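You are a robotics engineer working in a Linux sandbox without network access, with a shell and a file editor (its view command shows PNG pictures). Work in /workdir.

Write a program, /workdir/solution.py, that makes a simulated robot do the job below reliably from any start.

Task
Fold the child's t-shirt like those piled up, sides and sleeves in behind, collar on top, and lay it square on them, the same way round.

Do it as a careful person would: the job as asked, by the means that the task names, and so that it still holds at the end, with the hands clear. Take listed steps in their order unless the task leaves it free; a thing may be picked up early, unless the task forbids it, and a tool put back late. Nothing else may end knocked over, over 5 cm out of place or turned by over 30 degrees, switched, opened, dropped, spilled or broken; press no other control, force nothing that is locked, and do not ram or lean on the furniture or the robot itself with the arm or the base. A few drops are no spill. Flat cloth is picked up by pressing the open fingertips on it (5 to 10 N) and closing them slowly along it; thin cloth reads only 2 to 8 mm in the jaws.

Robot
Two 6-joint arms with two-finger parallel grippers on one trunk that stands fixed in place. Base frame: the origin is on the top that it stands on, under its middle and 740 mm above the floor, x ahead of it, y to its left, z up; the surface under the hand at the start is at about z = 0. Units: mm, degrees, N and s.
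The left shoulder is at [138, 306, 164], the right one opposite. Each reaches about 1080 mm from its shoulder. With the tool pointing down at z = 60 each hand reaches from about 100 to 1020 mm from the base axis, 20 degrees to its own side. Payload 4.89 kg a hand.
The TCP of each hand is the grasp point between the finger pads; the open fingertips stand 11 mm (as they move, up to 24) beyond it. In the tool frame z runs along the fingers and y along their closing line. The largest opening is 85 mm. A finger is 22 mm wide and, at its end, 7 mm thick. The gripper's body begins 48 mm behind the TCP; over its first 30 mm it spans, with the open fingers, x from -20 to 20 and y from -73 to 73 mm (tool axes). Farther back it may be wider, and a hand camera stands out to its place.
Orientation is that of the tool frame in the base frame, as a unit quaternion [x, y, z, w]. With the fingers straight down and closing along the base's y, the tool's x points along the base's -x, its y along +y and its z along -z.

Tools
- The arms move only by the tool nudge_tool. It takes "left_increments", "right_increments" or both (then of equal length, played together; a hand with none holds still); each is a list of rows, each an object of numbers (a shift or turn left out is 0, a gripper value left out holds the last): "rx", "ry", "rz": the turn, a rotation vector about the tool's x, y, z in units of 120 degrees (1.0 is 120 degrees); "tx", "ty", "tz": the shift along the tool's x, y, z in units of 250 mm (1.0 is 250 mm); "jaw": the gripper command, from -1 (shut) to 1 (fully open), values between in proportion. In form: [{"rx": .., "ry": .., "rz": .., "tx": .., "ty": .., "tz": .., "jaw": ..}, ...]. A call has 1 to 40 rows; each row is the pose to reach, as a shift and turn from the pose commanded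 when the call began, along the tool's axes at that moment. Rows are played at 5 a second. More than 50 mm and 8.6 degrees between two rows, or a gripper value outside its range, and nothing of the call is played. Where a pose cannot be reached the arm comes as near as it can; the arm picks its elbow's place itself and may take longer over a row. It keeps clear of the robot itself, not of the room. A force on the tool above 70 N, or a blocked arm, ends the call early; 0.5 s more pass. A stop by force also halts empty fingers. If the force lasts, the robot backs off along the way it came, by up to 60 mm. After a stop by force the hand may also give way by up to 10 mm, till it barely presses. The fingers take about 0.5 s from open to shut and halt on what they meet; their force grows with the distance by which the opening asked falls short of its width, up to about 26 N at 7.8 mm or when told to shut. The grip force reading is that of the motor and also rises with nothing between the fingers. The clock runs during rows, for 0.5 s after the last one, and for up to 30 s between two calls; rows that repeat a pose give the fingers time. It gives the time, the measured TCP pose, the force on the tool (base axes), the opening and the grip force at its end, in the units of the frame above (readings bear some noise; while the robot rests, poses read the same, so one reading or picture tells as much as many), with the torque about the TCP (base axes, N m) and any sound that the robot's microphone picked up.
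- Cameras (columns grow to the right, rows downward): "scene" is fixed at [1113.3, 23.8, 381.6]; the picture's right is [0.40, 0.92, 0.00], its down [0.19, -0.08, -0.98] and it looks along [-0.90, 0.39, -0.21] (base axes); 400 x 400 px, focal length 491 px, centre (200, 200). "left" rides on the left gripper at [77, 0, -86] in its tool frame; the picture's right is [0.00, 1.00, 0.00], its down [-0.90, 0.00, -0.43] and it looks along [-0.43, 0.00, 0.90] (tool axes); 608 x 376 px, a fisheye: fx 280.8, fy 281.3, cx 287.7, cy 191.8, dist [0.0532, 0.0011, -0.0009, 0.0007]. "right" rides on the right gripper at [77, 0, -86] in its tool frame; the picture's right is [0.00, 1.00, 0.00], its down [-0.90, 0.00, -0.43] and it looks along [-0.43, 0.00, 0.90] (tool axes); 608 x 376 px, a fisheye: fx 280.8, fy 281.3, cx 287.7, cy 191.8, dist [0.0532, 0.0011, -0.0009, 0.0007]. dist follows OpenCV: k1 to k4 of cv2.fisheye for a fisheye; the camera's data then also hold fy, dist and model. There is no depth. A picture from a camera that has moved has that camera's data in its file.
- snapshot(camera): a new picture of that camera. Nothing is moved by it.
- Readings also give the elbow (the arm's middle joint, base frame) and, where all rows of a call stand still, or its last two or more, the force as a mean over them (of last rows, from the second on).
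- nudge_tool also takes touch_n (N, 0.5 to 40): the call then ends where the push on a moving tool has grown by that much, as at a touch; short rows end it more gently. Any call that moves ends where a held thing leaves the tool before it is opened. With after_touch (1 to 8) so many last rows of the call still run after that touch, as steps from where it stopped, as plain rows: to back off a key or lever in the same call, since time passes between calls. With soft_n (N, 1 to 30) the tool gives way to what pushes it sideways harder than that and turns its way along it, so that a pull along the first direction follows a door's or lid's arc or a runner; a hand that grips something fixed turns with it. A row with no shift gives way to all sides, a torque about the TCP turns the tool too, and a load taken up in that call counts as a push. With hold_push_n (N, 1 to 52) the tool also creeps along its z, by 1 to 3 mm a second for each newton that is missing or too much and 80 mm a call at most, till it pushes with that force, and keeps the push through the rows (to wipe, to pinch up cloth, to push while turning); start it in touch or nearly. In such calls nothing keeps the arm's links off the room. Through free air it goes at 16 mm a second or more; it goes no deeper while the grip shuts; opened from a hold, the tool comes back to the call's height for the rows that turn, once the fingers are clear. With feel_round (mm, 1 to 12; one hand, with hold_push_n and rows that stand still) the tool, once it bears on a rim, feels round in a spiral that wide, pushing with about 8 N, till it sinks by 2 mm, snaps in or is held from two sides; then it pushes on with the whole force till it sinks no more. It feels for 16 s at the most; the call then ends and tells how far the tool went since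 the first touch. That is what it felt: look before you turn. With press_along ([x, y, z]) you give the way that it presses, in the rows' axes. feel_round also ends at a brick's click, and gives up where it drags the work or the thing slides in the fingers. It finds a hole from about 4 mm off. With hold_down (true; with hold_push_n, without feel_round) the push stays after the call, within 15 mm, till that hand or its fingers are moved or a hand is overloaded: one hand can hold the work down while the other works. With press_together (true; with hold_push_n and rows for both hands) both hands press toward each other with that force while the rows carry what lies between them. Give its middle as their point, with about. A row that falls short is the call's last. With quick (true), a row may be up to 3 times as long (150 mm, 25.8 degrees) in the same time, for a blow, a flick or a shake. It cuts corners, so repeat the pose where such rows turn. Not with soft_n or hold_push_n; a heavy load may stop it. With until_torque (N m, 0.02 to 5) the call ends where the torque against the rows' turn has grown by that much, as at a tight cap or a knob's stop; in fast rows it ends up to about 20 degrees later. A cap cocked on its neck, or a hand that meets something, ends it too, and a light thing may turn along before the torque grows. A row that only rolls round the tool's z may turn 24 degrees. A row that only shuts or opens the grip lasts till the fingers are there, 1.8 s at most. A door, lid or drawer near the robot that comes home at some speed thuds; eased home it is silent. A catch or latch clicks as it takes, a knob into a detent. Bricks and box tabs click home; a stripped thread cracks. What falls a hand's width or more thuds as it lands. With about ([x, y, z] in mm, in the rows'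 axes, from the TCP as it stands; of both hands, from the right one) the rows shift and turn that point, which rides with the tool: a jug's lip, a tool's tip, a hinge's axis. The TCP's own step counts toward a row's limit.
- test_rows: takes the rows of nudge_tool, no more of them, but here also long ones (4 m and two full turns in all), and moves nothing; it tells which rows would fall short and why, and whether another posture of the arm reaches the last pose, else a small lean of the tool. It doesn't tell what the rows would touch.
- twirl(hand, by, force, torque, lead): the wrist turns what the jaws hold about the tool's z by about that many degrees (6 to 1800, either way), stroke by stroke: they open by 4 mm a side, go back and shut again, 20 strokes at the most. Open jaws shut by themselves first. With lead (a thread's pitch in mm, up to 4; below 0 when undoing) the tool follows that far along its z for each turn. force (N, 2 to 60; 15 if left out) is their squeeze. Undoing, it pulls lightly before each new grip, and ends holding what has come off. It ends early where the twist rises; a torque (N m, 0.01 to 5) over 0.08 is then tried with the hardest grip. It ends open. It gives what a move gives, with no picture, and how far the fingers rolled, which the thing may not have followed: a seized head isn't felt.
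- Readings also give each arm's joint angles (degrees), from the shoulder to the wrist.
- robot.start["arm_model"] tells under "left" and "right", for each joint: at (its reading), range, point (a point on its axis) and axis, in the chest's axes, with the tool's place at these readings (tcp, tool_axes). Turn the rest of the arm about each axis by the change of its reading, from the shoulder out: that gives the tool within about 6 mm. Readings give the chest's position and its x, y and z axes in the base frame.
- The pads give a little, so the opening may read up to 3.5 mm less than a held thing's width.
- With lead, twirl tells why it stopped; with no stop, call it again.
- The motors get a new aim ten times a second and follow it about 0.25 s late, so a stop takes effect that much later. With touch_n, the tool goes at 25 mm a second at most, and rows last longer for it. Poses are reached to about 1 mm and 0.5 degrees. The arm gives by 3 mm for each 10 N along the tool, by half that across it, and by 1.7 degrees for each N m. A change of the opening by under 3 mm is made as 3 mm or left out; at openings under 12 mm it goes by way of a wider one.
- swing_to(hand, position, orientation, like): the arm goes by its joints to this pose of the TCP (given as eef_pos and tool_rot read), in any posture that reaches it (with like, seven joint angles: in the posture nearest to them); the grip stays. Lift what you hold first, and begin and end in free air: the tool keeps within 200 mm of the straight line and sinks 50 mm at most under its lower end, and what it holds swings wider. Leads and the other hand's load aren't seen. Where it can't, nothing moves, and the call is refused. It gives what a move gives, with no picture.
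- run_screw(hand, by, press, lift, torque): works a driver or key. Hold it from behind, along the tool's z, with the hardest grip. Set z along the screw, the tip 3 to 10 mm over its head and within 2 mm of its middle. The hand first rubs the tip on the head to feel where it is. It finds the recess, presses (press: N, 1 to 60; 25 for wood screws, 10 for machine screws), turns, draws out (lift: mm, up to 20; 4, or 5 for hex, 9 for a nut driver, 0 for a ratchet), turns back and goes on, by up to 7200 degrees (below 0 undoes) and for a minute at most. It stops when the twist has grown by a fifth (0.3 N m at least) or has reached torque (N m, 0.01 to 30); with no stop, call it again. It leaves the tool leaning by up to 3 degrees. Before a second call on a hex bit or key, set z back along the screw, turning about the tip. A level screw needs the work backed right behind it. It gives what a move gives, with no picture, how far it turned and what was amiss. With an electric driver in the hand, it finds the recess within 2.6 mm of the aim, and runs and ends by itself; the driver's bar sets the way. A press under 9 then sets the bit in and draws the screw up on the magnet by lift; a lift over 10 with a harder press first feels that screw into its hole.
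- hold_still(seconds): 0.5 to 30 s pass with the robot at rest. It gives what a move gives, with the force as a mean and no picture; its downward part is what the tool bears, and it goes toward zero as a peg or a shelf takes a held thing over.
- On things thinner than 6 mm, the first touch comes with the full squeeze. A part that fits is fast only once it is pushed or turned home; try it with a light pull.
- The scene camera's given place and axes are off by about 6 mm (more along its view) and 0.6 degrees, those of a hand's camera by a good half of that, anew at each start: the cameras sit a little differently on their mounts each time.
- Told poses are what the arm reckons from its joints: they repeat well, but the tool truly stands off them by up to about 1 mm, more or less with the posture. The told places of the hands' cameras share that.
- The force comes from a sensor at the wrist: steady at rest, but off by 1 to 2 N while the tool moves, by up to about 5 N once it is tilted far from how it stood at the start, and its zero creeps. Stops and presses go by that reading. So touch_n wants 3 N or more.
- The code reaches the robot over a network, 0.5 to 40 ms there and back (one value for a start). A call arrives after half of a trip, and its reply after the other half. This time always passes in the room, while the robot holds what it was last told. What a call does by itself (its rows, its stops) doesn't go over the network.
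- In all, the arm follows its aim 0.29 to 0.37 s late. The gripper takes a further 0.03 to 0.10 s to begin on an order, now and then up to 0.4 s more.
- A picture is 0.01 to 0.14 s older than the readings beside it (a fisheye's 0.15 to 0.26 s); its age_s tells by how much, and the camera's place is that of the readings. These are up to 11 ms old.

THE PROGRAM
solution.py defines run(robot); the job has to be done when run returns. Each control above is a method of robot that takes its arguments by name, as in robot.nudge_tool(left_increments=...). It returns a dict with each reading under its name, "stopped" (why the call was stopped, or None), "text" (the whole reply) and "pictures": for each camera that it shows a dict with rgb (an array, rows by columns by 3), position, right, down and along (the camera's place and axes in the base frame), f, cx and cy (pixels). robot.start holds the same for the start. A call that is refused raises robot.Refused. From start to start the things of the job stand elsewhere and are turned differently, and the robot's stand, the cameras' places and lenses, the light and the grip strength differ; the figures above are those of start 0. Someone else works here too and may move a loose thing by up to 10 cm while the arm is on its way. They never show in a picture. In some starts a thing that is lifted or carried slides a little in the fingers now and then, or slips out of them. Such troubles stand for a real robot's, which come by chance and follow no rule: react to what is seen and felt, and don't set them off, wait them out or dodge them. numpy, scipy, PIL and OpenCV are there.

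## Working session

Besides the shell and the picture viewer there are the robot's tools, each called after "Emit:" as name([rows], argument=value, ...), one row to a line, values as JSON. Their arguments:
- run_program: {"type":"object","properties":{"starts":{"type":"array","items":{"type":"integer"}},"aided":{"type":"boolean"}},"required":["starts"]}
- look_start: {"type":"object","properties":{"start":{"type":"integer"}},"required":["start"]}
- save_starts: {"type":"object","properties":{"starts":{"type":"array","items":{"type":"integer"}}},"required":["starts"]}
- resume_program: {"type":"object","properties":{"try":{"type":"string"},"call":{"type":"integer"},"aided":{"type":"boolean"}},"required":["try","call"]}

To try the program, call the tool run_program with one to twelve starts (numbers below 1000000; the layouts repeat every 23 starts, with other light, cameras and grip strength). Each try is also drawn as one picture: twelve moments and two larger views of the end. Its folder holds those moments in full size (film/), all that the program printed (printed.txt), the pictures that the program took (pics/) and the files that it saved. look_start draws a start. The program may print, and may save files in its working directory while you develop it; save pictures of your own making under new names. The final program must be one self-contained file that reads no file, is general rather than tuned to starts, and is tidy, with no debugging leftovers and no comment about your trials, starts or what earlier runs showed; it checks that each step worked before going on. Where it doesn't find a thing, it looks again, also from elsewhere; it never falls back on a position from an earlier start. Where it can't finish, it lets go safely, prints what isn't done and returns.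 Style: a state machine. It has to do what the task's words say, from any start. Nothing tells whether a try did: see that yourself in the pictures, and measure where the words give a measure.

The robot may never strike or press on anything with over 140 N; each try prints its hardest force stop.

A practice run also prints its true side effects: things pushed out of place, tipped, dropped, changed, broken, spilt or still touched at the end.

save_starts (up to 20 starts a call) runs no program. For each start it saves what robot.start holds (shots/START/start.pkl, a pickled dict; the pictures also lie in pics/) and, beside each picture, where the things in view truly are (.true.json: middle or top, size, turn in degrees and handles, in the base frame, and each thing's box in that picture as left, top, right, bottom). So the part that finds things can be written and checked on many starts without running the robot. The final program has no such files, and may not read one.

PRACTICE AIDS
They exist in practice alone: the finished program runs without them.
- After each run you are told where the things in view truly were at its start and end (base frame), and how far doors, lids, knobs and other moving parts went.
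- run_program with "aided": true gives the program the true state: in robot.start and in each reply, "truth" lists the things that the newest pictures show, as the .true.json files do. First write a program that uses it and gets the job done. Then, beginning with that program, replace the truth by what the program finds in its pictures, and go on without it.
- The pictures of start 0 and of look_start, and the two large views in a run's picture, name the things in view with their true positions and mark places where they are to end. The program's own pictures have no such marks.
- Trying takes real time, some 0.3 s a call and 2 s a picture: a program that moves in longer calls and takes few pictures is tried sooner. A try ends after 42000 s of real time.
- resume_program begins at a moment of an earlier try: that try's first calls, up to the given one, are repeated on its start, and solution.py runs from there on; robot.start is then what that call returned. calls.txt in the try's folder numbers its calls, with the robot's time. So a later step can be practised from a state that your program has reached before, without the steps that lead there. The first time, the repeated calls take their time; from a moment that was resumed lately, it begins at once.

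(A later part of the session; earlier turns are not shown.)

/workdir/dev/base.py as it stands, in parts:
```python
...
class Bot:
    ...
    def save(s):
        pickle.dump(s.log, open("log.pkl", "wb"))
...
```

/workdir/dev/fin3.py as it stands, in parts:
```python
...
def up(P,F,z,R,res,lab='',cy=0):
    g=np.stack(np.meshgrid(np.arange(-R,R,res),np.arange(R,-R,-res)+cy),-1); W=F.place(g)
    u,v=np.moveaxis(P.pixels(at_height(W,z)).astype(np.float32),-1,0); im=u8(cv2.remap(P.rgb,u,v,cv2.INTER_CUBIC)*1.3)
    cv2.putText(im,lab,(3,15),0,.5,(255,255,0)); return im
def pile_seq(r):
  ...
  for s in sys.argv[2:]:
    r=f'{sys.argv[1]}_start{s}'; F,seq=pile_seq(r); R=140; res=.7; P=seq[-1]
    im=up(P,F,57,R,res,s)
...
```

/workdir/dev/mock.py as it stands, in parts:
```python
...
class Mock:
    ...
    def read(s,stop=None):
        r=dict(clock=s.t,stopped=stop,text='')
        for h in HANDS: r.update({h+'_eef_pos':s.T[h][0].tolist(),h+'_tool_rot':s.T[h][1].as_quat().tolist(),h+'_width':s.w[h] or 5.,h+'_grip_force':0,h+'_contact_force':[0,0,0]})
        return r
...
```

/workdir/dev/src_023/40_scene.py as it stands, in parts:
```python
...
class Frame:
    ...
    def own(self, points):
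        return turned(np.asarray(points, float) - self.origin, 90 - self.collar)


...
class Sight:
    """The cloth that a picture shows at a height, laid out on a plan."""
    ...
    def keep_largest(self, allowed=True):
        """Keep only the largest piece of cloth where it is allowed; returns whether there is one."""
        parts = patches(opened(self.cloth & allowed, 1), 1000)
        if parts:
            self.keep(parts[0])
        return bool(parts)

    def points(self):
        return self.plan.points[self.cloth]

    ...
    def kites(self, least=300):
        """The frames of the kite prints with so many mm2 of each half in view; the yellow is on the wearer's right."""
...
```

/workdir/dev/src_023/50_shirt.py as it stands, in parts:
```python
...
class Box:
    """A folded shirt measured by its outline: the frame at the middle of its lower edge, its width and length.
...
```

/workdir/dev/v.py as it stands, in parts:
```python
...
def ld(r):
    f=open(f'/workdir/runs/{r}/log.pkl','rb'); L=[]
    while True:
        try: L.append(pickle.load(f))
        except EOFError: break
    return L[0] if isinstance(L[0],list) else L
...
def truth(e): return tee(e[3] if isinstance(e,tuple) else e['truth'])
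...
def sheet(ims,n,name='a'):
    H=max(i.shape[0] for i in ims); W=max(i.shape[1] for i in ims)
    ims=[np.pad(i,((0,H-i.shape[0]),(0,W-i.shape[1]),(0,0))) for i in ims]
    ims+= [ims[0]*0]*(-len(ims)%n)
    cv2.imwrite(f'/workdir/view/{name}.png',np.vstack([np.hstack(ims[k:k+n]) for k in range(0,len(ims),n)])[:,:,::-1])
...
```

View /workdir/view/a.png

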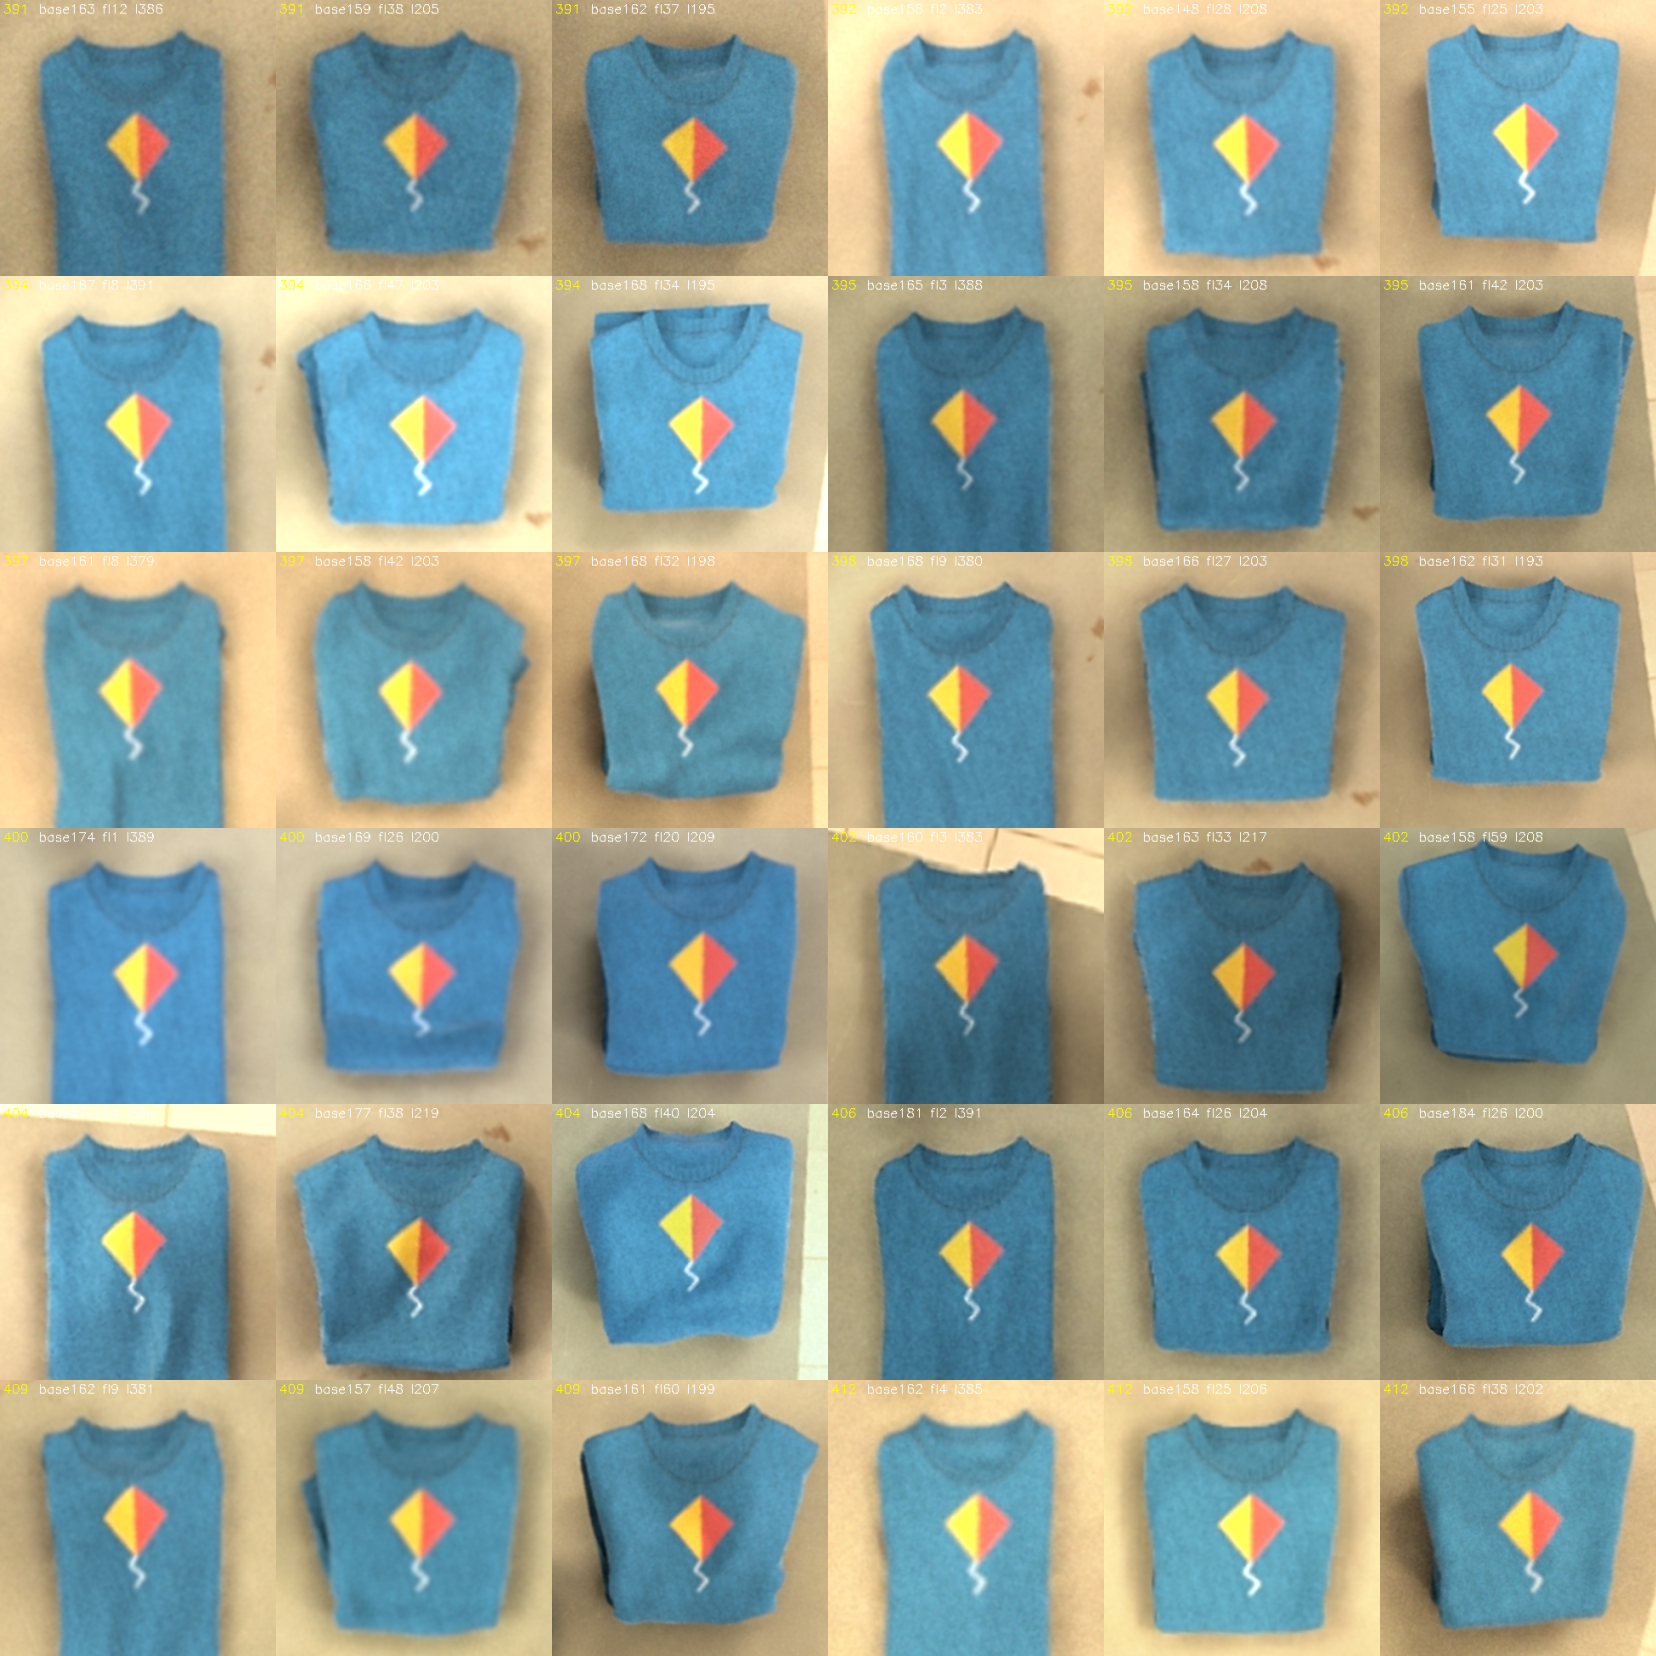

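```bash
cd /workdir/dev && python - <<'E'
import json,glob
f=sorted(glob.glob('/workdir/shots/*/pics/000_left.true.json'))[0]; print(open(f).read()[:1500])
from v import *
import os
for r in sorted(os.listdir('/workdir/runs')):
    if not os.path.exists(f'/workdir/runs/{r}/log.pkl'): continue
    try: L=ld(r)
    except Exception as e: continue
    out=[]
    for e in L:
        if isinstance(e,dict) and e.get('state') in('check',) and truth(e):
            t=truth(e); out.append({k:v for k,v in t.items() if k not in('name','own_corners','neck','box')})
    if out: print(r,out[0],len(out),out[-1] if len(out)>1 else '')
E
```

```text
{"time_s": 0.0, "things": [{"name": "small t-shirt", "centre": [474.0, 533.0, 32.0], "corners": [[491.0, 638.0, 14.0], [375.0, 580.0, 2.0], [425.0, 432.0, 11.0], [580.0, 506.0, 5.0]], "top_z": 108.0, "own_corners": [[561.0, 481.0, 6.0], [511.0, 555.0, 2.0], [479.0, 635.0, 3.0], [428.0, 444.0, 1.0]], "lies_open": 0.23, "neck": [380.0, 583.0, 9.0], "box": [237, 83, 367, 204]}, {"name": "folded t-shirt", "centre": [708.0, 291.0, 30.0], "size": [180.0, 199.0, 20.0], "yaw": 42.0, "tilt": 0, "foot_top_z": [20.0, 41.0], "box": [128, 217, 236, 308]}]}
009_start118 {'centre': [691.0, 316.0, 59.0], 'corners': [[774.0, 323.0, 53.0], [688.0, 448.0, 46.0], [572.0, 282.0, 63.0], [758.0, 232.0, 57.0]], 'top_z': 81.0, 'lies_open': 0.26} 1 
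009_start120 {'centre': [346.0, -486.0, 54.0], 'corners': [[459.0, -549.0, 25.0], [427.0, -430.0, 33.0], [305.0, -356.0, 33.0], [256.0, -555.0, 52.0]], 'top_z': 78.0, 'lies_open': 0.29} 1 
009_start122 {'centre': [691.0, 317.0, 59.0], 'corners': [[744.0, 407.0, 57.0], [560.0, 343.0, 67.0], [722.0, 215.0, 50.0], [798.0, 289.0, 49.0]], 'top_z': 85.0, 'lies_open': 0.27} 1 
009_start132 {'centre': [298.0, -492.0, 62.0], 'corners': [[404.0, -529.0, 61.0], [344.0, -409.0, 78.0], [199.0, -463.0, 49.0], [251.0, -583.0, 59.0]], 'top_z': 105.0, 'lies_open': 0.23} 1 
014_start146 {'centre': [661.0, 335.0, 51.0], 'corners': [[784.0, 347.0, 51.0], [649.0, 470.0, 33.0], [527.0, 326.0, 28.0], [668.0, 209.0, 58.0]], 'top_z': 70.0, 'lies_open': 0.32} 2 {'centre': [661.0, 335.0, 51.0], 'corners': [[784.0, 347.0, 51.0], [649.0, 470.0, 33.0], [527.0, 326.0, 28.0], [668.0, 209.0, 58.0]], 'top_z': 70.0, 'lies_open': 0.32}
016_start161 {'centre': [713.0, 295.0, 52.0], 'corners': [[716.0, 429.0, 42.0], [580.0, 316.0, 49.0], [703.0, 169.0, 52.0], [831.0, 284.0, 56.0]], 'top_z': 73.0, 'lies_open': 0.31} 2 {'centre': [713.0, 295.0, 52.0], 'corners': [[716.0, 429.0, 42.0], [580.0, 316.0, 49.0], [703.0, 169.0, 52.0], [831.0, 284.0, 56.0]], 'top_z': 73.0, 'lies_open': 0.31}
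016_start162 {'centre': [673.0, 330.0, 52.0], 'corners': [[784.0, 330.0, 54.0], [642.0, 457.0, 38.0], [542.0, 306.0, 41.0], [707.0, 210.0, 52.0]], 'top_z': 76.0, 'lies_open': 0.3} 2 {'centre': [673.0, 330.0, 52.0], 'corners': [[784.0, 330.0, 54.0], [642.0, 457.0, 38.0], [542.0, 306.0, 41.0], [707.0, 210.0, 52.0]], 'top_z': 76.0, 'lies_open': 0.3}
016_start163 {'centre': [713.0, 333.0, 54.0], 'corners': [[823.0, 328.0, 54.0], [698.0, 454.0, 50.0], [583.0, 316.0, 57.0], [740.0, 221.0, 53.0]], 'top_z': 75.0, 'lies_open': 0.28} 2 {'centre': [713.0, 333.0, 54.0], 'corners': [[823.0, 328.0, 54.0], [698.0, 454.0, 50.0], [583.0, 316.0, 57.0], [740.0, 221.0, 53.0]], 'top_z': 75.0, 'lies_open': 0.28}
016_start164 {'centre': [703.0, 297.0, 54.0], 'corners': [[814.0, 303.0, 53.0], [697.0, 426.0, 67.0], [580.0, 276.0, 47.0], [737.0, 180.0, 51.0]], 'top_z': 77.0, 'lies_open': 0.29} 2 {'centre': [703.0, 297.0, 54.0], 'corners': [[814.0, 303.0, 53.0], [697.0, 426.0, 67.0], [580.0, 276.0, 47.0], [737.0, 180.0, 51.0]], 'top_z': 77.0, 'lies_open': 0.29}
016_start165 {'centre': [720.0, 306.0, 54.0], 'corners': [[742.0, 427.0, 39.0], [594.0, 306.0, 61.0], [721.0, 186.0, 59.0], [828.0, 281.0, 48.0]], 'top_z': 80.0, 'lies_open': 0.28} 2 {'centre': [720.0, 306.0, 54.0], 'corners': [[742.0, 427.0, 39.0], [594.0, 306.0, 61.0], [721.0, 186.0, 59.0], [828.0, 281.0, 48.0]], 'top_z': 80.0, 'lies_open': 0.28}
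016_start166 {'centre': [331.0, -513.0, 52.0], 'corners': [[462.0, -533.0, 33.0], [354.0, -387.0, 36.0], [216.0, -509.0, 45.0], [305.0, -626.0, 59.0]], 'top_z': 71.0, 'lies_open': 0.3} 2 {'centre': [331.0, -513.0, 52.0], 'corners': [[462.0, -533.0, 33.0], [354.0, -387.0, 36.0], [216.0, -509.0, 45.0], [305.0, -626.0, 59.0]], 'top_z': 71.0, 'lies_open': 0.3}
016_start167 {'centre': [390.0, -649.0, 53.0], 'corners': [[384.0, -760.0, 51.0], [513.0, -622.0, 53.0], [383.0, -513.0, 47.0], [280.0, -662.0, 65.0]], 'top_z': 76.0, 'lies_open': 0.3} 2 {'centre': [390.0, -649.0, 53.0], 'corners': [[384.0, -760.0, 51.0], [513.0, -622.0, 53.0], [383.0, -513.0, 47.0], [280.0, -662.0, 65.0]], 'top_z': 76.0, 'lies_open': 0.3}
016_start170 {'centre': [404.0, -608.0, 54.0], 'corners': [[394.0, -713.0, 59.0], [519.0, -596.0, 47.0], [416.0, -483.0, 52.0], [295.0, -614.0, 65.0]], 'top_z': 79.0, 'lies_open': 0.25} 2 {'centre': [404.0, -608.0, 54.0], 'corners': [[394.0, -713.0, 59.0], [519.0, -596.0, 47.0], [416.0, -483.0, 52.0], [295.0, -614.0, 65.0]], 'top_z': 79.0, 'lies_open': 0.25}
016_start179 {'centre': [291.0, -486.0, 52.0], 'corners': [[275.0, -609.0, 45.0], [428.0, -491.0, 40.0], [287.0, -342.0, 29.0], [180.0, -505.0, 54.0]], 'top_z': 76.0, 'lies_open': 0.31} 2 {'centre': [291.0, -486.0, 52.0], 'corners': [[275.0, -609.0, 45.0], [428.0, -491.0, 40.0], [287.0, -342.0, 29.0], [180.0, -505.0, 54.0]], 'top_z': 76.0, 'lies_open': 0.31}
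017_start184 {'centre': [716.0, 287.0, 51.0], 'corners': [[721.0, 414.0, 47.0], [582.0, 306.0, 46.0], [703.0, 163.0, 54.0], [833.0, 269.0, 51.0]], 'top_z': 70.0, 'lies_open': 0.3} 2 {'centre': [716.0, 287.0, 51.0], 'corners': [[721.0, 414.0, 47.0], [582.0, 306.0, 46.0], [703.0, 163.0, 54.0], [833.0, 269.0, 51.0]], 'top_z': 70.0, 'lies_open': 0.3}
017_start185 {'centre': [676.0, 319.0, 54.0], 'corners': [[794.0, 337.0, 50.0], [653.0, 441.0, 48.0], [558.0, 274.0, 67.0], [707.0, 210.0, 61.0]], 'top_z': 83.0, 'lies_open': 0.29} 2 {'centre': [676.0, 319.0, 54.0], 'corners': [[794.0, 337.0, 50.0], [653.0, 441.0, 48.0], [558.0, 274.0, 67.0], [707.0, 210.0, 61.0]], 'top_z': 83.0, 'lies_open': 0.29}
017_start186 {'centre': [700.0, 340.0, 52.0], 'corners': [[813.0, 352.0, 55.0], [681.0, 477.0, 44.0], [573.0, 324.0, 47.0], [719.0, 218.0, 57.0]], 'top_z': 81.0, 'lies_open': 0.29} 2 {'centre': [700.0, 340.0, 52.0], 'corners': [[813.0, 352.0, 55.0], [681.0, 477.0, 44.0], [573.0, 324.0, 47.0], [719.0, 218.0, 57.0]], 'top_z': 81.0, 'lies_open': 0.29}
017_start187 {'centre': [710.0, 291.0, 53.0], 'corners': [[828.0, 304.0, 51.0], [694.0, 421.0, 59.0], [596.0, 256.0, 62.0], [736.0, 171.0, 51.0]], 'top_z': 79.0, 'lies_open': 0.29} 2 {'centre': [710.0, 291.0, 53.0], 'corners': [[828.0, 304.0, 51.0], [694.0, 421.0, 59.0], [596.0, 256.0, 62.0], [736.0, 171.0, 51.0]], 'top_z': 79.0, 'lies_open': 0.29}
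017_start188 {'centre': [723.0, 300.0, 52.0], 'corners': [[747.0, 430.0, 46.0], [594.0, 341.0, 45.0], [707.0, 184.0, 46.0], [841.0, 274.0, 56.0]], 'top_z': 74.0, 'lies_open': 0.3} 2 {'centre': [723.0, 300.0, 52.0], 'corners': [[747.0, 430.0, 46.0], [594.0, 341.0, 45.0], [707.0, 184.0, 46.0], [841.0, 274.0, 56.0]], 'top_z': 74.0, 'lies_open': 0.3}
017_start191 {'centre': [708.0, 304.0, 53.0], 'corners': [[740.0, 428.0, 64.0], [580.0, 305.0, 55.0], [695.0, 187.0, 52.0], [826.0, 287.0, 52.0]], 'top_z': 75.0, 'lies_open': 0.3} 2 {'centre': [708.0, 304.0, 53.0], 'corners': [[740.0, 428.0, 64.0], [580.0, 305.0, 55.0], [695.0, 187.0, 52.0], [826.0, 287.0, 52.0]], 'top_z': 75.0, 'lies_open': 0.3}
017_start192 {'centre': [664.0, 338.0, 51.0], 'corners': [[788.0, 340.0, 50.0], [658.0, 474.0, 34.0], [531.0, 339.0, 36.0], [676.0, 221.0, 49.0]], 'top_z': 73.0, 'lies_open': 0.3} 2 {'centre': [664.0, 338.0, 51.0], 'corners': [[788.0, 340.0, 50.0], [658.0, 474.0, 34.0], [531.0, 339.0, 36.0], [676.0, 221.0, 49.0]], 'top_z': 73.0, 'lies_open': 0.3}
017_start198 {'centre': [671.0, 309.0, 51.0], 'corners': [[682.0, 442.0, 32.0], [537.0, 342.0, 24.0], [652.0, 190.0, 57.0], [781.0, 279.0, 55.0]], 'top_z': 77.0, 'lies_open': 0.31} 2 {'centre': [671.0, 309.0, 51.0], 'corners': [[682.0, 442.0, 32.0], [537.0, 342.0, 24.0], [652.0, 190.0, 57.0], [781.0, 279.0, 55.0]], 'top_z': 77.0, 'lies_open': 0.31}
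017_start200 {'centre': [724.0, 321.0, 52.0], 'corners': [[839.0, 317.0, 46.0], [714.0, 457.0, 45.0], [593.0, 323.0, 39.0], [736.0, 202.0, 54.0]], 'top_z': 71.0, 'lies_open': 0.29} 2 {'centre': [724.0, 321.0, 52.0], 'corners': [[839.0, 317.0, 46.0], [714.0, 457.0, 45.0], [593.0, 323.0, 39.0], [736.0, 202.0, 54.0]], 'top_z': 71.0, 'lies_open': 0.29}
019_start220 {'centre': [426.0, 50.0, 53.0], 'corners': [[543.0, 47.0, 51.0], [438.0, 178.0, 62.0], [302.0, 33.0, 57.0], [437.0, -71.0, 53.0]], 'top_z': 75.0, 'lies_open': 0.3} 4 {'centre': [426.0, 51.0, 53.0], 'corners': [[544.0, 50.0, 51.0], [429.0, 174.0, 70.0], [304.0, 47.0, 63.0], [437.0, -70.0, 54.0]], 'top_z': 78.0, 'lies_open': 0.3}
019_start234 {'centre': [725.0, 303.0, 53.0], 'corners': [[747.0, 430.0, 65.0], [596.0, 316.0, 57.0], [716.0, 181.0, 57.0], [838.0, 285.0, 54.0]], 'top_z': 72.0, 'lies_open': 0.29} 4 {'centre': [725.0, 304.0, 54.0], 'corners': [[746.0, 429.0, 63.0], [599.0, 317.0, 55.0], [715.0, 182.0, 58.0], [838.0, 286.0, 54.0]], 'top_z': 74.0, 'lies_open': 0.28}
019_start235 {'centre': [318.0, -513.0, 52.0], 'corners': [[453.0, -534.0, 48.0], [324.0, -382.0, 59.0], [197.0, -517.0, 61.0], [315.0, -635.0, 46.0]], 'top_z': 71.0, 'lies_open': 0.32} 4 {'centre': [318.0, -513.0, 52.0], 'corners': [[450.0, -525.0, 51.0], [327.0, -385.0, 56.0], [197.0, -517.0, 61.0], [315.0, -635.0, 46.0]], 'top_z': 74.0, 'lies_open': 0.31}
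019_start236 {'centre': [397.0, -648.0, 51.0], 'corners': [[525.0, -652.0, 32.0], [394.0, -522.0, 52.0], [278.0, -643.0, 63.0], [387.0, -763.0, 58.0]], 'top_z': 71.0, 'lies_open': 0.3} 3 {'centre': [387.0, -641.0, 51.0], 'corners': [[382.0, -756.0, 57.0], [515.0, -640.0, 34.0], [382.0, -517.0, 52.0], [267.0, -639.0, 63.0]], 'top_z': 72.0, 'lies_open': 0.29}
019_start237 {'centre': [704.0, 308.0, 53.0], 'corners': [[744.0, 432.0, 53.0], [571.0, 318.0, 51.0], [690.0, 187.0, 62.0], [825.0, 290.0, 56.0]], 'top_z': 77.0, 'lies_open': 0.32} 4 {'centre': [704.0, 309.0, 54.0], 'corners': [[733.0, 424.0, 50.0], [579.0, 330.0, 58.0], [689.0, 188.0, 62.0], [826.0, 290.0, 56.0]], 'top_z': 80.0, 'lies_open': 0.3}
019_start239 {'centre': [401.0, -609.0, 54.0], 'corners': [[399.0, -727.0, 55.0], [528.0, -615.0, 56.0], [394.0, -486.0, 78.0], [280.0, -616.0, 52.0]], 'top_z': 79.0, 'lies_open': 0.3} 3 {'centre': [402.0, -609.0, 54.0], 'corners': [[399.0, -727.0, 55.0], [527.0, -613.0, 57.0], [400.0, -488.0, 78.0], [280.0, -614.0, 52.0]], 'top_z': 81.0, 'lies_open': 0.29}
019_start247 {'centre': [270.0, -497.0, 54.0], 'corners': [[398.0, -513.0, 54.0], [299.0, -367.0, 62.0], [155.0, -488.0, 48.0], [255.0, -618.0, 56.0]], 'top_z': 73.0, 'lies_open': 0.31} 4 {'centre': [271.0, -497.0, 54.0], 'corners': [[398.0, -512.0, 54.0], [305.0, -370.0, 62.0], [155.0, -486.0, 48.0], [255.0, -618.0, 55.0]], 'top_z': 74.0, 'lies_open': 0.3}
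020_start254 {'centre': [687.0, 318.0, 54.0], 'corners': [[804.0, 322.0, 48.0], [642.0, 427.0, 75.0], [557.0, 294.0, 51.0], [716.0, 202.0, 50.0]], 'top_z': 79.0, 'lies_open': 0.29} 4 {'centre': [686.0, 317.0, 54.0], 'corners': [[804.0, 322.0, 49.0], [642.0, 426.0, 72.0], [560.0, 296.0, 49.0], [715.0, 202.0, 50.0]], 'top_z': 83.0, 'lies_open': 0.28}
020_start266 {'centre': [427.0, 55.0, 53.0], 'corners': [[546.0, 45.0, 51.0], [460.0, 178.0, 50.0], [296.0, 17.0, 35.0], [434.0, -64.0, 49.0]], 'top_z': 74.0, 'lies_open': 0.32} 5 {'centre': [433.0, 57.0, 55.0], 'corners': [[554.0, 47.0, 53.0], [432.0, 158.0, 42.0], [310.0, 37.0, 34.0], [436.0, -60.0, 49.0]], 'top_z': 91.0, 'lies_open': 0.28}
```

```bash
cd /workdir/dev && python - <<'E'
from PIL import Image
import numpy as np
ims=[np.asarray(Image.open(f'/workdir/runs/023_start{s}/film.png').convert('RGB'))[600:1000,120:520] for s in (391,392,394,395,397,398,400,402,404,406,409,412)]
Image.fromarray(np.vstack([np.hstack(ims[k:k+4]) for k in (0,4,8)])).save('/workdir/view/b.png')
E
cat hooks.py b7.py
```

```text
# ================================================================ development hooks
import os, pickle, time, traceback
T0 = time.time()
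LOG = []; STATE = ['']; JOB = [None]
def dlog(*a):
    with open("dev.txt", "a") as f: print(*a, file=f)
def start_no(): return int(os.getcwd().split("start")[-1].split("_")[0])
def tee(truth):
    for t in truth or []:
        if t["name"] == "small t-shirt": return t
class Spy:
    def __init__(s, robot):
        s.r = robot; s.start = robot.start; s.Refused = robot.Refused; s.n = 0; s.last = robot.start; s.truth = robot.start.get("truth")
    def __getattr__(s, name):
        def f(**kw):
            r = getattr(s.r, name)(**kw); s.n += 1
            if name == "snapshot":
                s.truth = r.get("truth"); t = tee(s.truth)
                LOG.append(dict(call=s.n, hand=kw["camera"], data=dict(r["pictures"][kw["camera"]]), truth=s.truth, reading={k: v for k, v in s.last.items() if k not in ("pictures", "arm_model", "text")}))
                dlog(s.n, "snap#%d" % (len(LOG) - 1), kw["camera"], t and (t["own_corners"], t["neck"], t["lies_open"], t["top_z"]))
                LOG[-1]["state"] = STATE[0]; LOG[-1]["where"] = JOB[0].where; f_ = open("log.pkl", "ab"); pickle.dump(LOG[-1], f_); f_.close(); LOG[-1] = None
            elif name == "test_rows":
                if "fall short" in r["text"]: dlog(s.n, "TEST", r["text"][:300].replace("\n", " "))
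            else:
                s.last = r
                rows = max([len(v) for k, v in kw.items() if k.endswith("increments")] + [0])
                dlog(s.n, "t=%.1f real=%.0f rows=%d" % (r["clock"], time.time() - T0, rows), *["|%s %s w%.1f g%.0f F%s" % (h[0], [round(v) for v in r[h + "_eef_pos"]], r[h + "_width"], r[h + "_grip_force"], r[h + "_contact_force"]) for h in HANDS], (r["stopped"] or "")[:160])
                if "short" in r["text"]: dlog("TEXT", [np.round(JOB[0].hands.aim[h]).tolist() for h in HANDS], r["text"][r["text"].find("hand out of") - 6:][:300].replace("\n", " "))
            return r
        return f

STATES = "survey examine draw_out spread_by_ends spread_by_corner spread_by_cuffs spread_by_hem unroll_hem tuck_side tuck_again fold_in_half turn_packet stack check pat_square lift_off recover".split()
def dev_run(robot, limit=220, peek=(), setup=None):
    import functools
    robot = Spy(robot); J = JOB[0] = Job(robot); trail = []
    for name in STATES:
        if not hasattr(J, name): continue
        def wrapped(f, name):
            @functools.wraps(f)
            def w():
                if robot.last["clock"] > limit and name not in ("examine", "check", "stack", "pat_square"): trail.append("TIMEOUT"); return None
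                STATE[0] = name; dlog("== " + name); t0 = time.process_time()
                if name != "examine": trail.append(name.replace("spread_by_", "").replace("_side", ""))
                try: r = f()
                except Setback as e: dlog("SETBACK", e); raise
                if name == "survey": dlog("pile", J.pile and (J.pile.origin.round(), round(J.pile.collar)), [(round(heading(n)), o) for n, o in J.table], J.where)
                dlog("cpu %.1f" % (time.process_time() - t0))
                return r
            return w
        setattr(J, name, wrapped(getattr(J, name), name))
    J.state = J.survey
    take0, lay0 = J.take, J.lay
    def take(move, *a, **k):
        dlog("move", round(move.merit), "flip" if move.flip else "", move.frame.origin.round(), round(move.frame.collar), {h: (c.grip.place.round().tolist(), c.keys[0, 3:].round().tolist(), c.keys[-1].round().tolist(), c.stroke) for h, c in move.carries.items()})
        take0(move, *a, **k)
    def lay(move, *a, **k):
        if STATE[0] in peek: robot.snapshot(camera="scene")
        lay0(move, *a, **k)
    J.take, J.lay = take, lay
    for cls in (Sheet, Box):
        def init(s, *a, f=cls.__init__):
            f(s, *a); dlog(type(s).__name__, {k: np.round(list(v.values()) if isinstance(v, dict) else v, 0).tolist() if k != "frame" else (v.origin.round().tolist(), round(v.collar, 1)) for k, v in vars(s).items() if k not in ("sleeves_out", "rim")}, getattr(s, "sleeves_out", ""))
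        cls.__init__ = init
    if setup: setup(J)
    try: J.run()
    except Exception: dlog(traceback.format_exc()); print(traceback.format_exc()[-400:])
    robot.snapshot(camera="scene")
    print(" ".join(trail), "t=%.0f" % robot.last["clock"])

def run(robot):
    dev_run(robot, 520)
```

View /workdir/view/b.png

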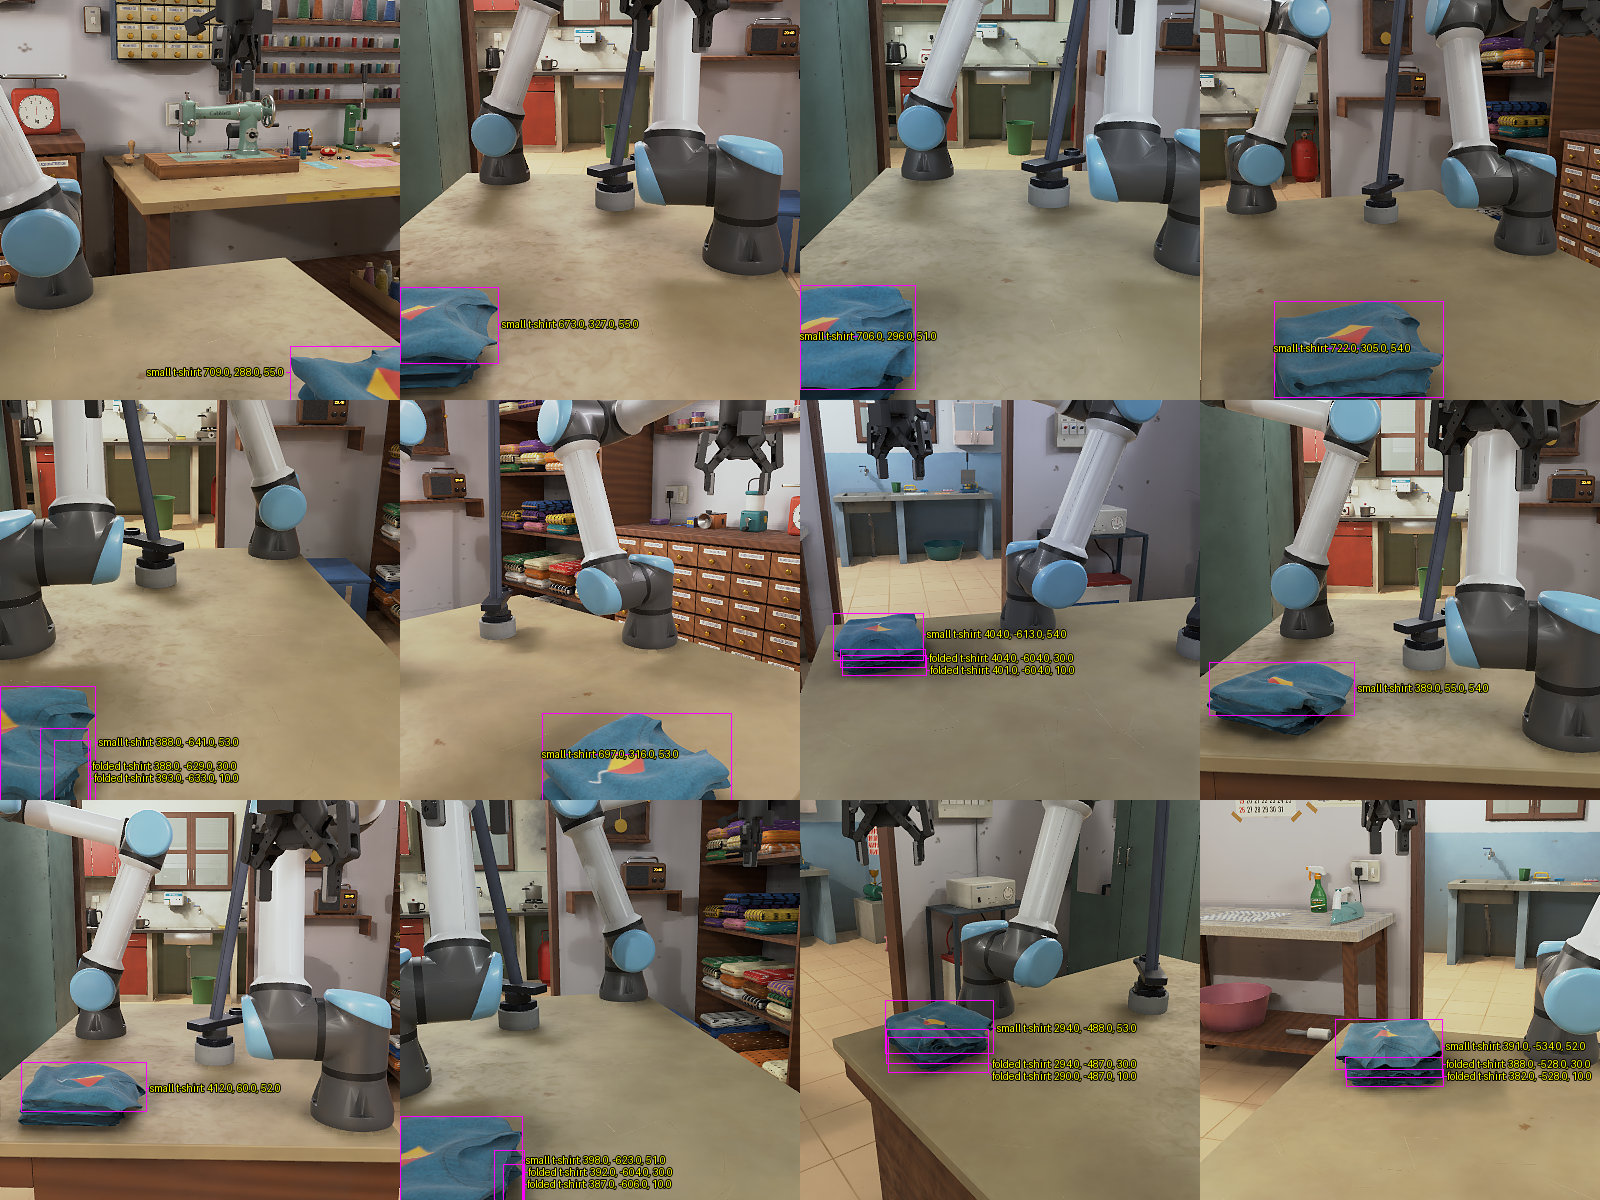

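```bash
cd /workdir/dev && for f in x1.py x2.py x3.py b3.py b4.py b5.py b6.py; do echo "#### $f"; cat $f | cut -c1-220 | head -70; done; grep -il "crease\|iron\|flatten" *.py src_*/*.py
```

```text
#### x1.py
def setup(robot):
    robot = Spy(robot); J = Job(robot); STATE[0] = "examine"
    J.pile = Frame((285, -497), 37); J.table = [(towards(-45), 700)]; J.where = np.array([385., -85.])
    return robot, J
def see_box(J, z=10., near=None):
    pic = J.look(J.where, 400)
    J.sight = S = Sight(pic, J.where, 260, z)
    S.keep(min(patches(S.cloth, 500), key=lambda m: length(S.plan.points[m] - J.where).min()))
    B = Box(S, min(S.kites(), key=lambda k: length(k.origin - J.where)))
    print("box", B.frame.origin.round(), round(B.frame.collar, 1), round(B.width), round(B.length), B.kite.round()); return B
def carry2(J, B, target, floor, h0=0.):
    m = plan_carrying(B, [(0, target)], floor)
    print(round(m.merit), {h: c.keys[:, 3:].round().tolist() for h, c in m.carries.items()})
    J.hands.hover(m.carries); J.hands.pinch(m.carries, 2.5 + h0); print([J.hands.width(h) for h in HANDS])
    J.hands.follow(m.carries, 1, -1, shift=35); J.hands.robot.snapshot(camera="scene"); J.lay(m, -1, 25)
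    J.hands.move({h: c.keys[-2:-1] for h, c in m.carries.items()})
    J.where = target.place((0, 95))
def run(robot):
    robot, J = setup(robot)
    B = see_box(J)
    carry2(J, B, Frame((430, -30), -60), 0)
    B = see_box(J)
    carry2(J, B, Frame(J.pile.place((0, -B.length / 2 + 130)), J.pile.collar), 41)
    pic = J.look(J.where, 400); S = Sight(pic, J.where, 260, 55.)
    k = min(S.kites(), key=lambda k: length(k.origin - J.where)); print("kite", J.pile.own(k.origin), k.collar - J.pile.collar)
    F = Frame(k.origin - turned(B.kite, J.pile.collar - 90), J.pile.collar)
    goal = J.pile.place((0, -B.length / 2 + 34))
    c = Carry(Grip(F.place((0, 34)), -towards(F.collar)), [(F.place((0, 34)), 56, 0), (goal, 56, 0)], -towards(F.collar))
    c.keys[0, 2] = 41
    m = best_move([Move(0, dict(right=c), F)]); print(c.keys.round())
    J.hands.hover(m.carries); J.hands.pinch(m.carries, 3); print(J.hands.width("right"))
    J.hands.follow(m.carries, 1, shift=15); robot.snapshot(camera="scene"); J.hands.let_go(dict(right=c.leave))
    J.look(J.pile.origin, 400); robot.snapshot(camera="scene")
#### x2.py
def run(robot):
    H = Hands(robot); rng = np.random.default_rng(start_no())
    yl, yr = [(-53, 127), (127, 127), (-53, -53), (-53, 127)][start_no() % 4]
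    if yl == 127: yl = -233
    H.travel({"left": pose((470, -260), 260, yl), "right": pose((570, -400), 260, yr)}, dict.fromkeys(HANDS, 20.))
    out = []
    for k in range(120):
        F = Frame((rng.uniform(250, 400), rng.uniform(-640, -470)), rng.uniform(25, 60))
        ends = {"left": pose(F.place((-68, -150)), 56, yl, rng.uniform(15, 65) * towards(rng.uniform(10, 100))),
                "right": pose(F.place((68, -150)), 56, yr, rng.uniform(0, 60) * towards(rng.uniform(-40, 50)))}
        call, rows = {}, {}
        for h in HANDS:
            rows[h] = np.linspace(H.aim[h], ends[h], 41)
            turns = orientation(rows[h]); tcp = rows[h][:, :3] - turns.apply([0, 0, FINGERTIP])
            steps = np.hstack([turns[0].inv().apply(tcp[1:] - tcp[0]) / 250, (turns[0].inv() * turns[1:]).as_rotvec(degrees=True) / 120])
            call[h + "_increments"] = [dict(zip(("tx", "ty", "tz", "rx", "ry", "rz"), s.tolist())) for s in steps]
        r = robot.test_rows(**call)
        out.append((rows, r["text"]))
    pickle.dump(out, open("tests.pkl", "wb")); print(list(r.keys()), r["text"][:600])
#### x3.py

def run(robot):
    H = Hands(robot); rng = np.random.default_rng(start_no()); out = []
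    hand = HANDS[start_no() % 2]; other = OTHER[hand]; s = SIDE[hand]
    H.travel({other: parked(other), hand: pose((360, 150 * s), 300, -20 * s)}, dict.fromkeys(HANDS, 45.))
    t0 = time.time()
    while len(out) < 260 and time.time() - t0 < 420:
        kind = len(out) % 4
        centre = [SHOULDER[hand][:2], SHOULDER[hand][:2], SHOULDER[other][:2], np.zeros(2)][kind]
        way = towards(rng.uniform(-110, 110) if kind != 2 else s * rng.uniform(0, 80))
        z = rng.choice([5, 30, 60, 130, 250, 370]); yaw = heading(centre + 200 * way - SHOULDER[hand][:2]) + rng.uniform(-170, 170)
        lean = rng.choice([0, 15, 30, 45]) * towards(heading(way) + rng.uniform(-70, 70))
        a, b = pose(centre + 380 * way, z, yaw, lean), pose(centre + 70 * way, z, yaw, lean)
        line = np.linspace(a, b, 32)
        path = np.vstack([np.linspace(H.aim[hand], raised(a, 300), 7)[1:], np.linspace(raised(a, 300), a, 3)[1:], line])
        if room({hand: path[:9], other: H.aim[other]}) < 35: continue
        if arm_shape(hand, line)[1][:20].min() < 5: continue
        both = np.vstack([H.aim[hand], path]); turns = orientation(both); tcp = both[:, :3] - turns.apply([0, 0, FINGERTIP])
        steps = np.hstack([turns[0].inv().apply(tcp[1:] - tcp[0]) / 250, (turns[0].inv() * turns[1:]).as_rotvec(degrees=True) / 120])
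        try: text = robot.test_rows(**{hand + "_increments": [dict(zip(("tx", "ty", "tz", "rx", "ry", "rz"), q.tolist())) for q in steps]})["text"]
        except robot.Refused as e: text = "REFUSED " + str(e)
        out.append((hand, H.aim[other], path, text))
    pickle.dump(out, open("tests.pkl", "wb")); print(len(out), time.time() - t0)
#### b3.py

def run(robot):
    n = start_no()
    i = {184: 26, 185: 36, 186: 46, 187: 26, 188: 36, 191: 46, 192: 26, 194: 36, 198: 46, 200: 36}.get(n)
    TUNE.update(ih=i or 30, ip=i or 20)
    def is_neat(s): return 135 < s.width < 220 and 175 < s.length < 225 and abs(s.kite[0]) < 22 and s.excess < 25 and s.lack < 25
    Box.is_neat = is_neat
    Box.is_square_on = lambda s, pile: dlog("ON PILE", pile.own(s.frame.place((0, s.length / 2))).round(), round(wrap(s.frame.collar - pile.collar), 1)) or True
    dev_run(robot, 250, ("fold_in_half", "stack"))
#### b4.py

class CollarPacket(Packet):
    sideways = False
    def carries(self, target, floor, stroke=STROKE):
        fold, hang, turn = self.fold, self.size - self.bite, float(wrap(target.collar - self.fold.collar))
        middle = (fold.origin + target.place((0, -30))) / 2
        for side in (-1, 1):
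            x = side * (self.width / 2 - (28 if self.sideways else 24))
            stations = [(fold.place((x, 0.1 * hang)), hang + 25, 0),
                        (middle + turned((x, 0), fold.collar - 90 + turn / 2), floor + hang + 30, turn / 2),
                        (target.place((x + side, -22)), floor + hang + 15, turn),
                        (target.place((x + side, hang + 3)), floor + 15, turn)]
            if self.sideways:
                yield Carry(Grip(fold.place((x, hang)), towards(fold.collar - 90 * side)), stations, towards(target.collar - 90 * side), min(stroke, 25))
            else:
                yield Carry(Grip(fold.place((x, hang)), towards(fold.collar)), stations, towards(target.collar), stroke)
    def at(self, fold):
        return type(self)(fold, self.width, self.size, self.bite)
class SidePacket(CollarPacket):
    sideways = True

def experiment(J, script):
    H = J.hands
    def measure():
        if J.stacked:
            J.sight = Sight(J.look(J.pile.origin, 330), J.pile.origin, 260, PILE_TOP + 18); J.sight.keep_largest()
        else:
            J.sight = J.see_shirt()
        J.kite = J.sight.kites()[0]; J.box = Box(J.sight, J.kite)
        if not J.stacked: H.robot.snapshot(camera="scene")
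    def pair(frame, xs, y, stations, out, stroke=STROKE):
        return either_way(*[Carry(Grip(frame.place((x, y)), out), [(frame.place((x + np.sign(x), yy)), z, 0) for yy, z in stations], out, stroke) for x in xs], frame)
    def do(moves, z, least=3.0):
        move = J.choose(moves); J.take(move, z, least); H.follow(move.carries, 1, -1, shift=30); H.robot.snapshot(camera="scene"); J.lay(move, -1, 25, 100)
    J.box = Box(J.sight, J.kite); L0 = J.box.length; flap = 0
    for step in script.split():
        STATE[0] = step; dlog("-- " + step); B = J.box; up = towards(B.frame.collar)
        xs = np.array([-1, 1]) * (B.width / 2 - 26)
        if step == "H1": J.fold0()
        elif step == "U":
            do(pair(B.frame, xs, 102, [(102 + 76, 88), (98, 11)], -up), 0.5); J.where = B.frame.place((0, 240))
        elif step == "S":
            flap = L0 - B.length - 6; yg = B.length - 50; end = flap + 17 - 50; hang = (yg + end) / 2
            do(pair(B.frame, xs, yg, [(20, yg - 23), (end - hang + 8, hang), (end, 17)], up), 0.0); J.halved = True; J.where = B.frame.place((0, end - 50))
        elif step == "D":
            yg = B.length - 50; hang = (yg - 33) / 2
            do(pair(B.frame, xs, yg, [(30, yg - 15), (-33 - hang + 8, hang), (-33, 17)], up), 0.0); J.halved = True; J.where = B.frame.place((0, -90))
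        elif step[0] in "Tt":
            packet = {"1": J.packet(), "2": CollarPacket(B.frame, min(B.width, 180), B.length, 50), "3": SidePacket(B.frame, B.width + 6, B.length, 70)}[step[1]]
            if step[1] == "3": own_room.__defaults__ = margins.__defaults__ = (10.0,)
            try:
                if step[0] == "T":
                    any(J.follow_pile(J.look(J.pile.origin, 330, attempt), 0) for attempt in range(3))
                    move = J.choose(stacking(packet, J.pile))
                else:
                    move = J.choose(readying(J.ground(), packet, J.pile), None, 5)
            finally:
                own_room.__defaults__ = margins.__defaults__ = (45.0,)
            J.lift_packet(move, 2.0); H.robot.snapshot(camera="scene"); J.stacked = step[0] == "T"; J.lay(move, -1, 25, packet.size / 2)
        elif step[0] == "P":
            half, z = int(step[1:]) / 2 + 11, (PILE_TOP + 3 if J.stacked else 3) - (FINGERTIP - finger_reach(40))
            F = Frame(B.frame.place((0.6 * B.kite[0], 0)), B.frame.collar); y = B.length - 64
            carries = [Carry(Grip(F.place((s * 135, y)), up), [(F.place((s * half, y)), z, 0)], towards(F.collar - 90 * s)) for s in (-1, 1)]
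            for c in carries: c.keys[0, 2] = z
            move = best_move(either_way(*carries, F), H.can_follow); K = {h: c.keys for h, c in move.carries.items()}
            dlog("pat", {h: k.round().tolist() for h, k in K.items()})
            H.travel({h: raised(k[0], TRAVEL_HEIGHT) for h, k in K.items()}, dict.fromkeys(HANDS, 40))
            H.move({h: [raised(k[0], z + 12)] for h, k in K.items()})
            H.move({h: [k[0], k[1], k[1]] for h, k in K.items()}, shift=12)
            H.robot.snapshot(camera="scene")
#### b5.py

def run(robot):
    global PACKET_STROKE
    n = start_no()
    PACKET_STROKE = 25.0 if n % 2 else 40.0
    def setup(J):
        check0, spread0, once = J.check, J.spread, []
        def check():
            r = check0()
            if r is None and not once:
                dlog("VERDICT", J.missing); print("verdict", J.missing, J.hands.reading["clock"]); once.append(1); J.hands.robot.snapshot(camera="scene")
                if n % 23 not in (11, 13): return J.lift_off
            return r
        J.check = check
        def spread(tips, drape, flips, *a):
            if n in (232, 233, 235) and drape.hang == 300 and not once: flips = {J.face_up: 0}
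            return spread0(tips, drape, flips, *a)
        J.spread = spread
    dev_run(robot, 310, ("stack",), setup)
#### b6.py

VARIANTS = [(32.0, None), (34.0, 8.0), (28.0, 3.0)]
def run(robot):
    global TURNOVER, PACKET_STROKE, PAT_LEVEL
    n = start_no()
    cramped = n % 23 in (11, 13)
    TURNOVER = VARIANTS[n % 3]
    PAT_LEVEL = 50.0 if n % 2 else 42.0
    def setup(J):
        if cramped: return
        spread0, steps0, fold0, count = J.spread, J.spreading_steps, J.folding_steps, [0]
        def spread(tips, drape, flips, *a):
            if drape.hang == 300 and not count[0]: flips = {J.face_up: 0}
            return spread0(tips, drape, flips, *a)
        def turn():
            global TURNOVER
            TURNOVER = VARIANTS[(n + count[0]) % 3]; dlog("VARIANT", TURNOVER)
            J.face_up = False; count[0] += 1
            return J.spread_by_hem()
        def unroll():
            return J.unroll_hem()
        def steps():
            usual = list(steps0())
            if J.hem: dlog("HEM length %.0f" % J.hem.own(J.sight.points())[:, 1].max(), J.kite and J.hem.own(J.kite.origin).round())
            if J.hem and count[0] < 3:
                if count[0] and J.hem.own(J.sight.points())[:, 1].max() < 368 and J.history[-2:] != ["unroll"] * 2:
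                    yield J.unroll_hem
                yield turn
            yield from usual
        def folding():
            if count[0] >= 3: yield from fold0()
        J.spread, J.spreading_steps, J.folding_steps = spread, steps, folding
    dev_run(robot, 330, (), setup)
```

```bash
cd /workdir/dev && cat > t40.py <<'E'
from fin3 import *
ims=[]
for s in sys.argv[2:]:
    r=f'{sys.argv[1]}_start{s}'; F,seq=pile_seq(r); R=125; res=.95; row=[]
    for k,P in enumerate(seq[1:4]):
        z=57
        im=up(P,F,z,R,res,s)
        def q(p): return (int((p[0]+R)/res),int((R-p[1])/res))
        cv2.rectangle(im,q((-90,99.5)),q((90,-99.5)),(255,255,0),1)
        S=Sight(P,F.origin,260,z); S.keep_largest(); Q=F.own(S.points()); K=S.kites()[0]; B=Box(S,K)
        t='w%.0f b%.0f fl%.0f ex%.0f'%(np.ptp(Q[:,0])+2,B.base,B.flare,B.excess); cv2.putText(im,t,(45,15),0,.5,(255,255,255)); row.append(im)
    ims+=row+[row[0]*0]*(3-len(row))
sheet(ims,6)
E
rm -f ../view/a.png; OMP_NUM_THREADS=1 python t40.py 023 391 395 398 412 392 394 400 406
```

```text
(no output)
```

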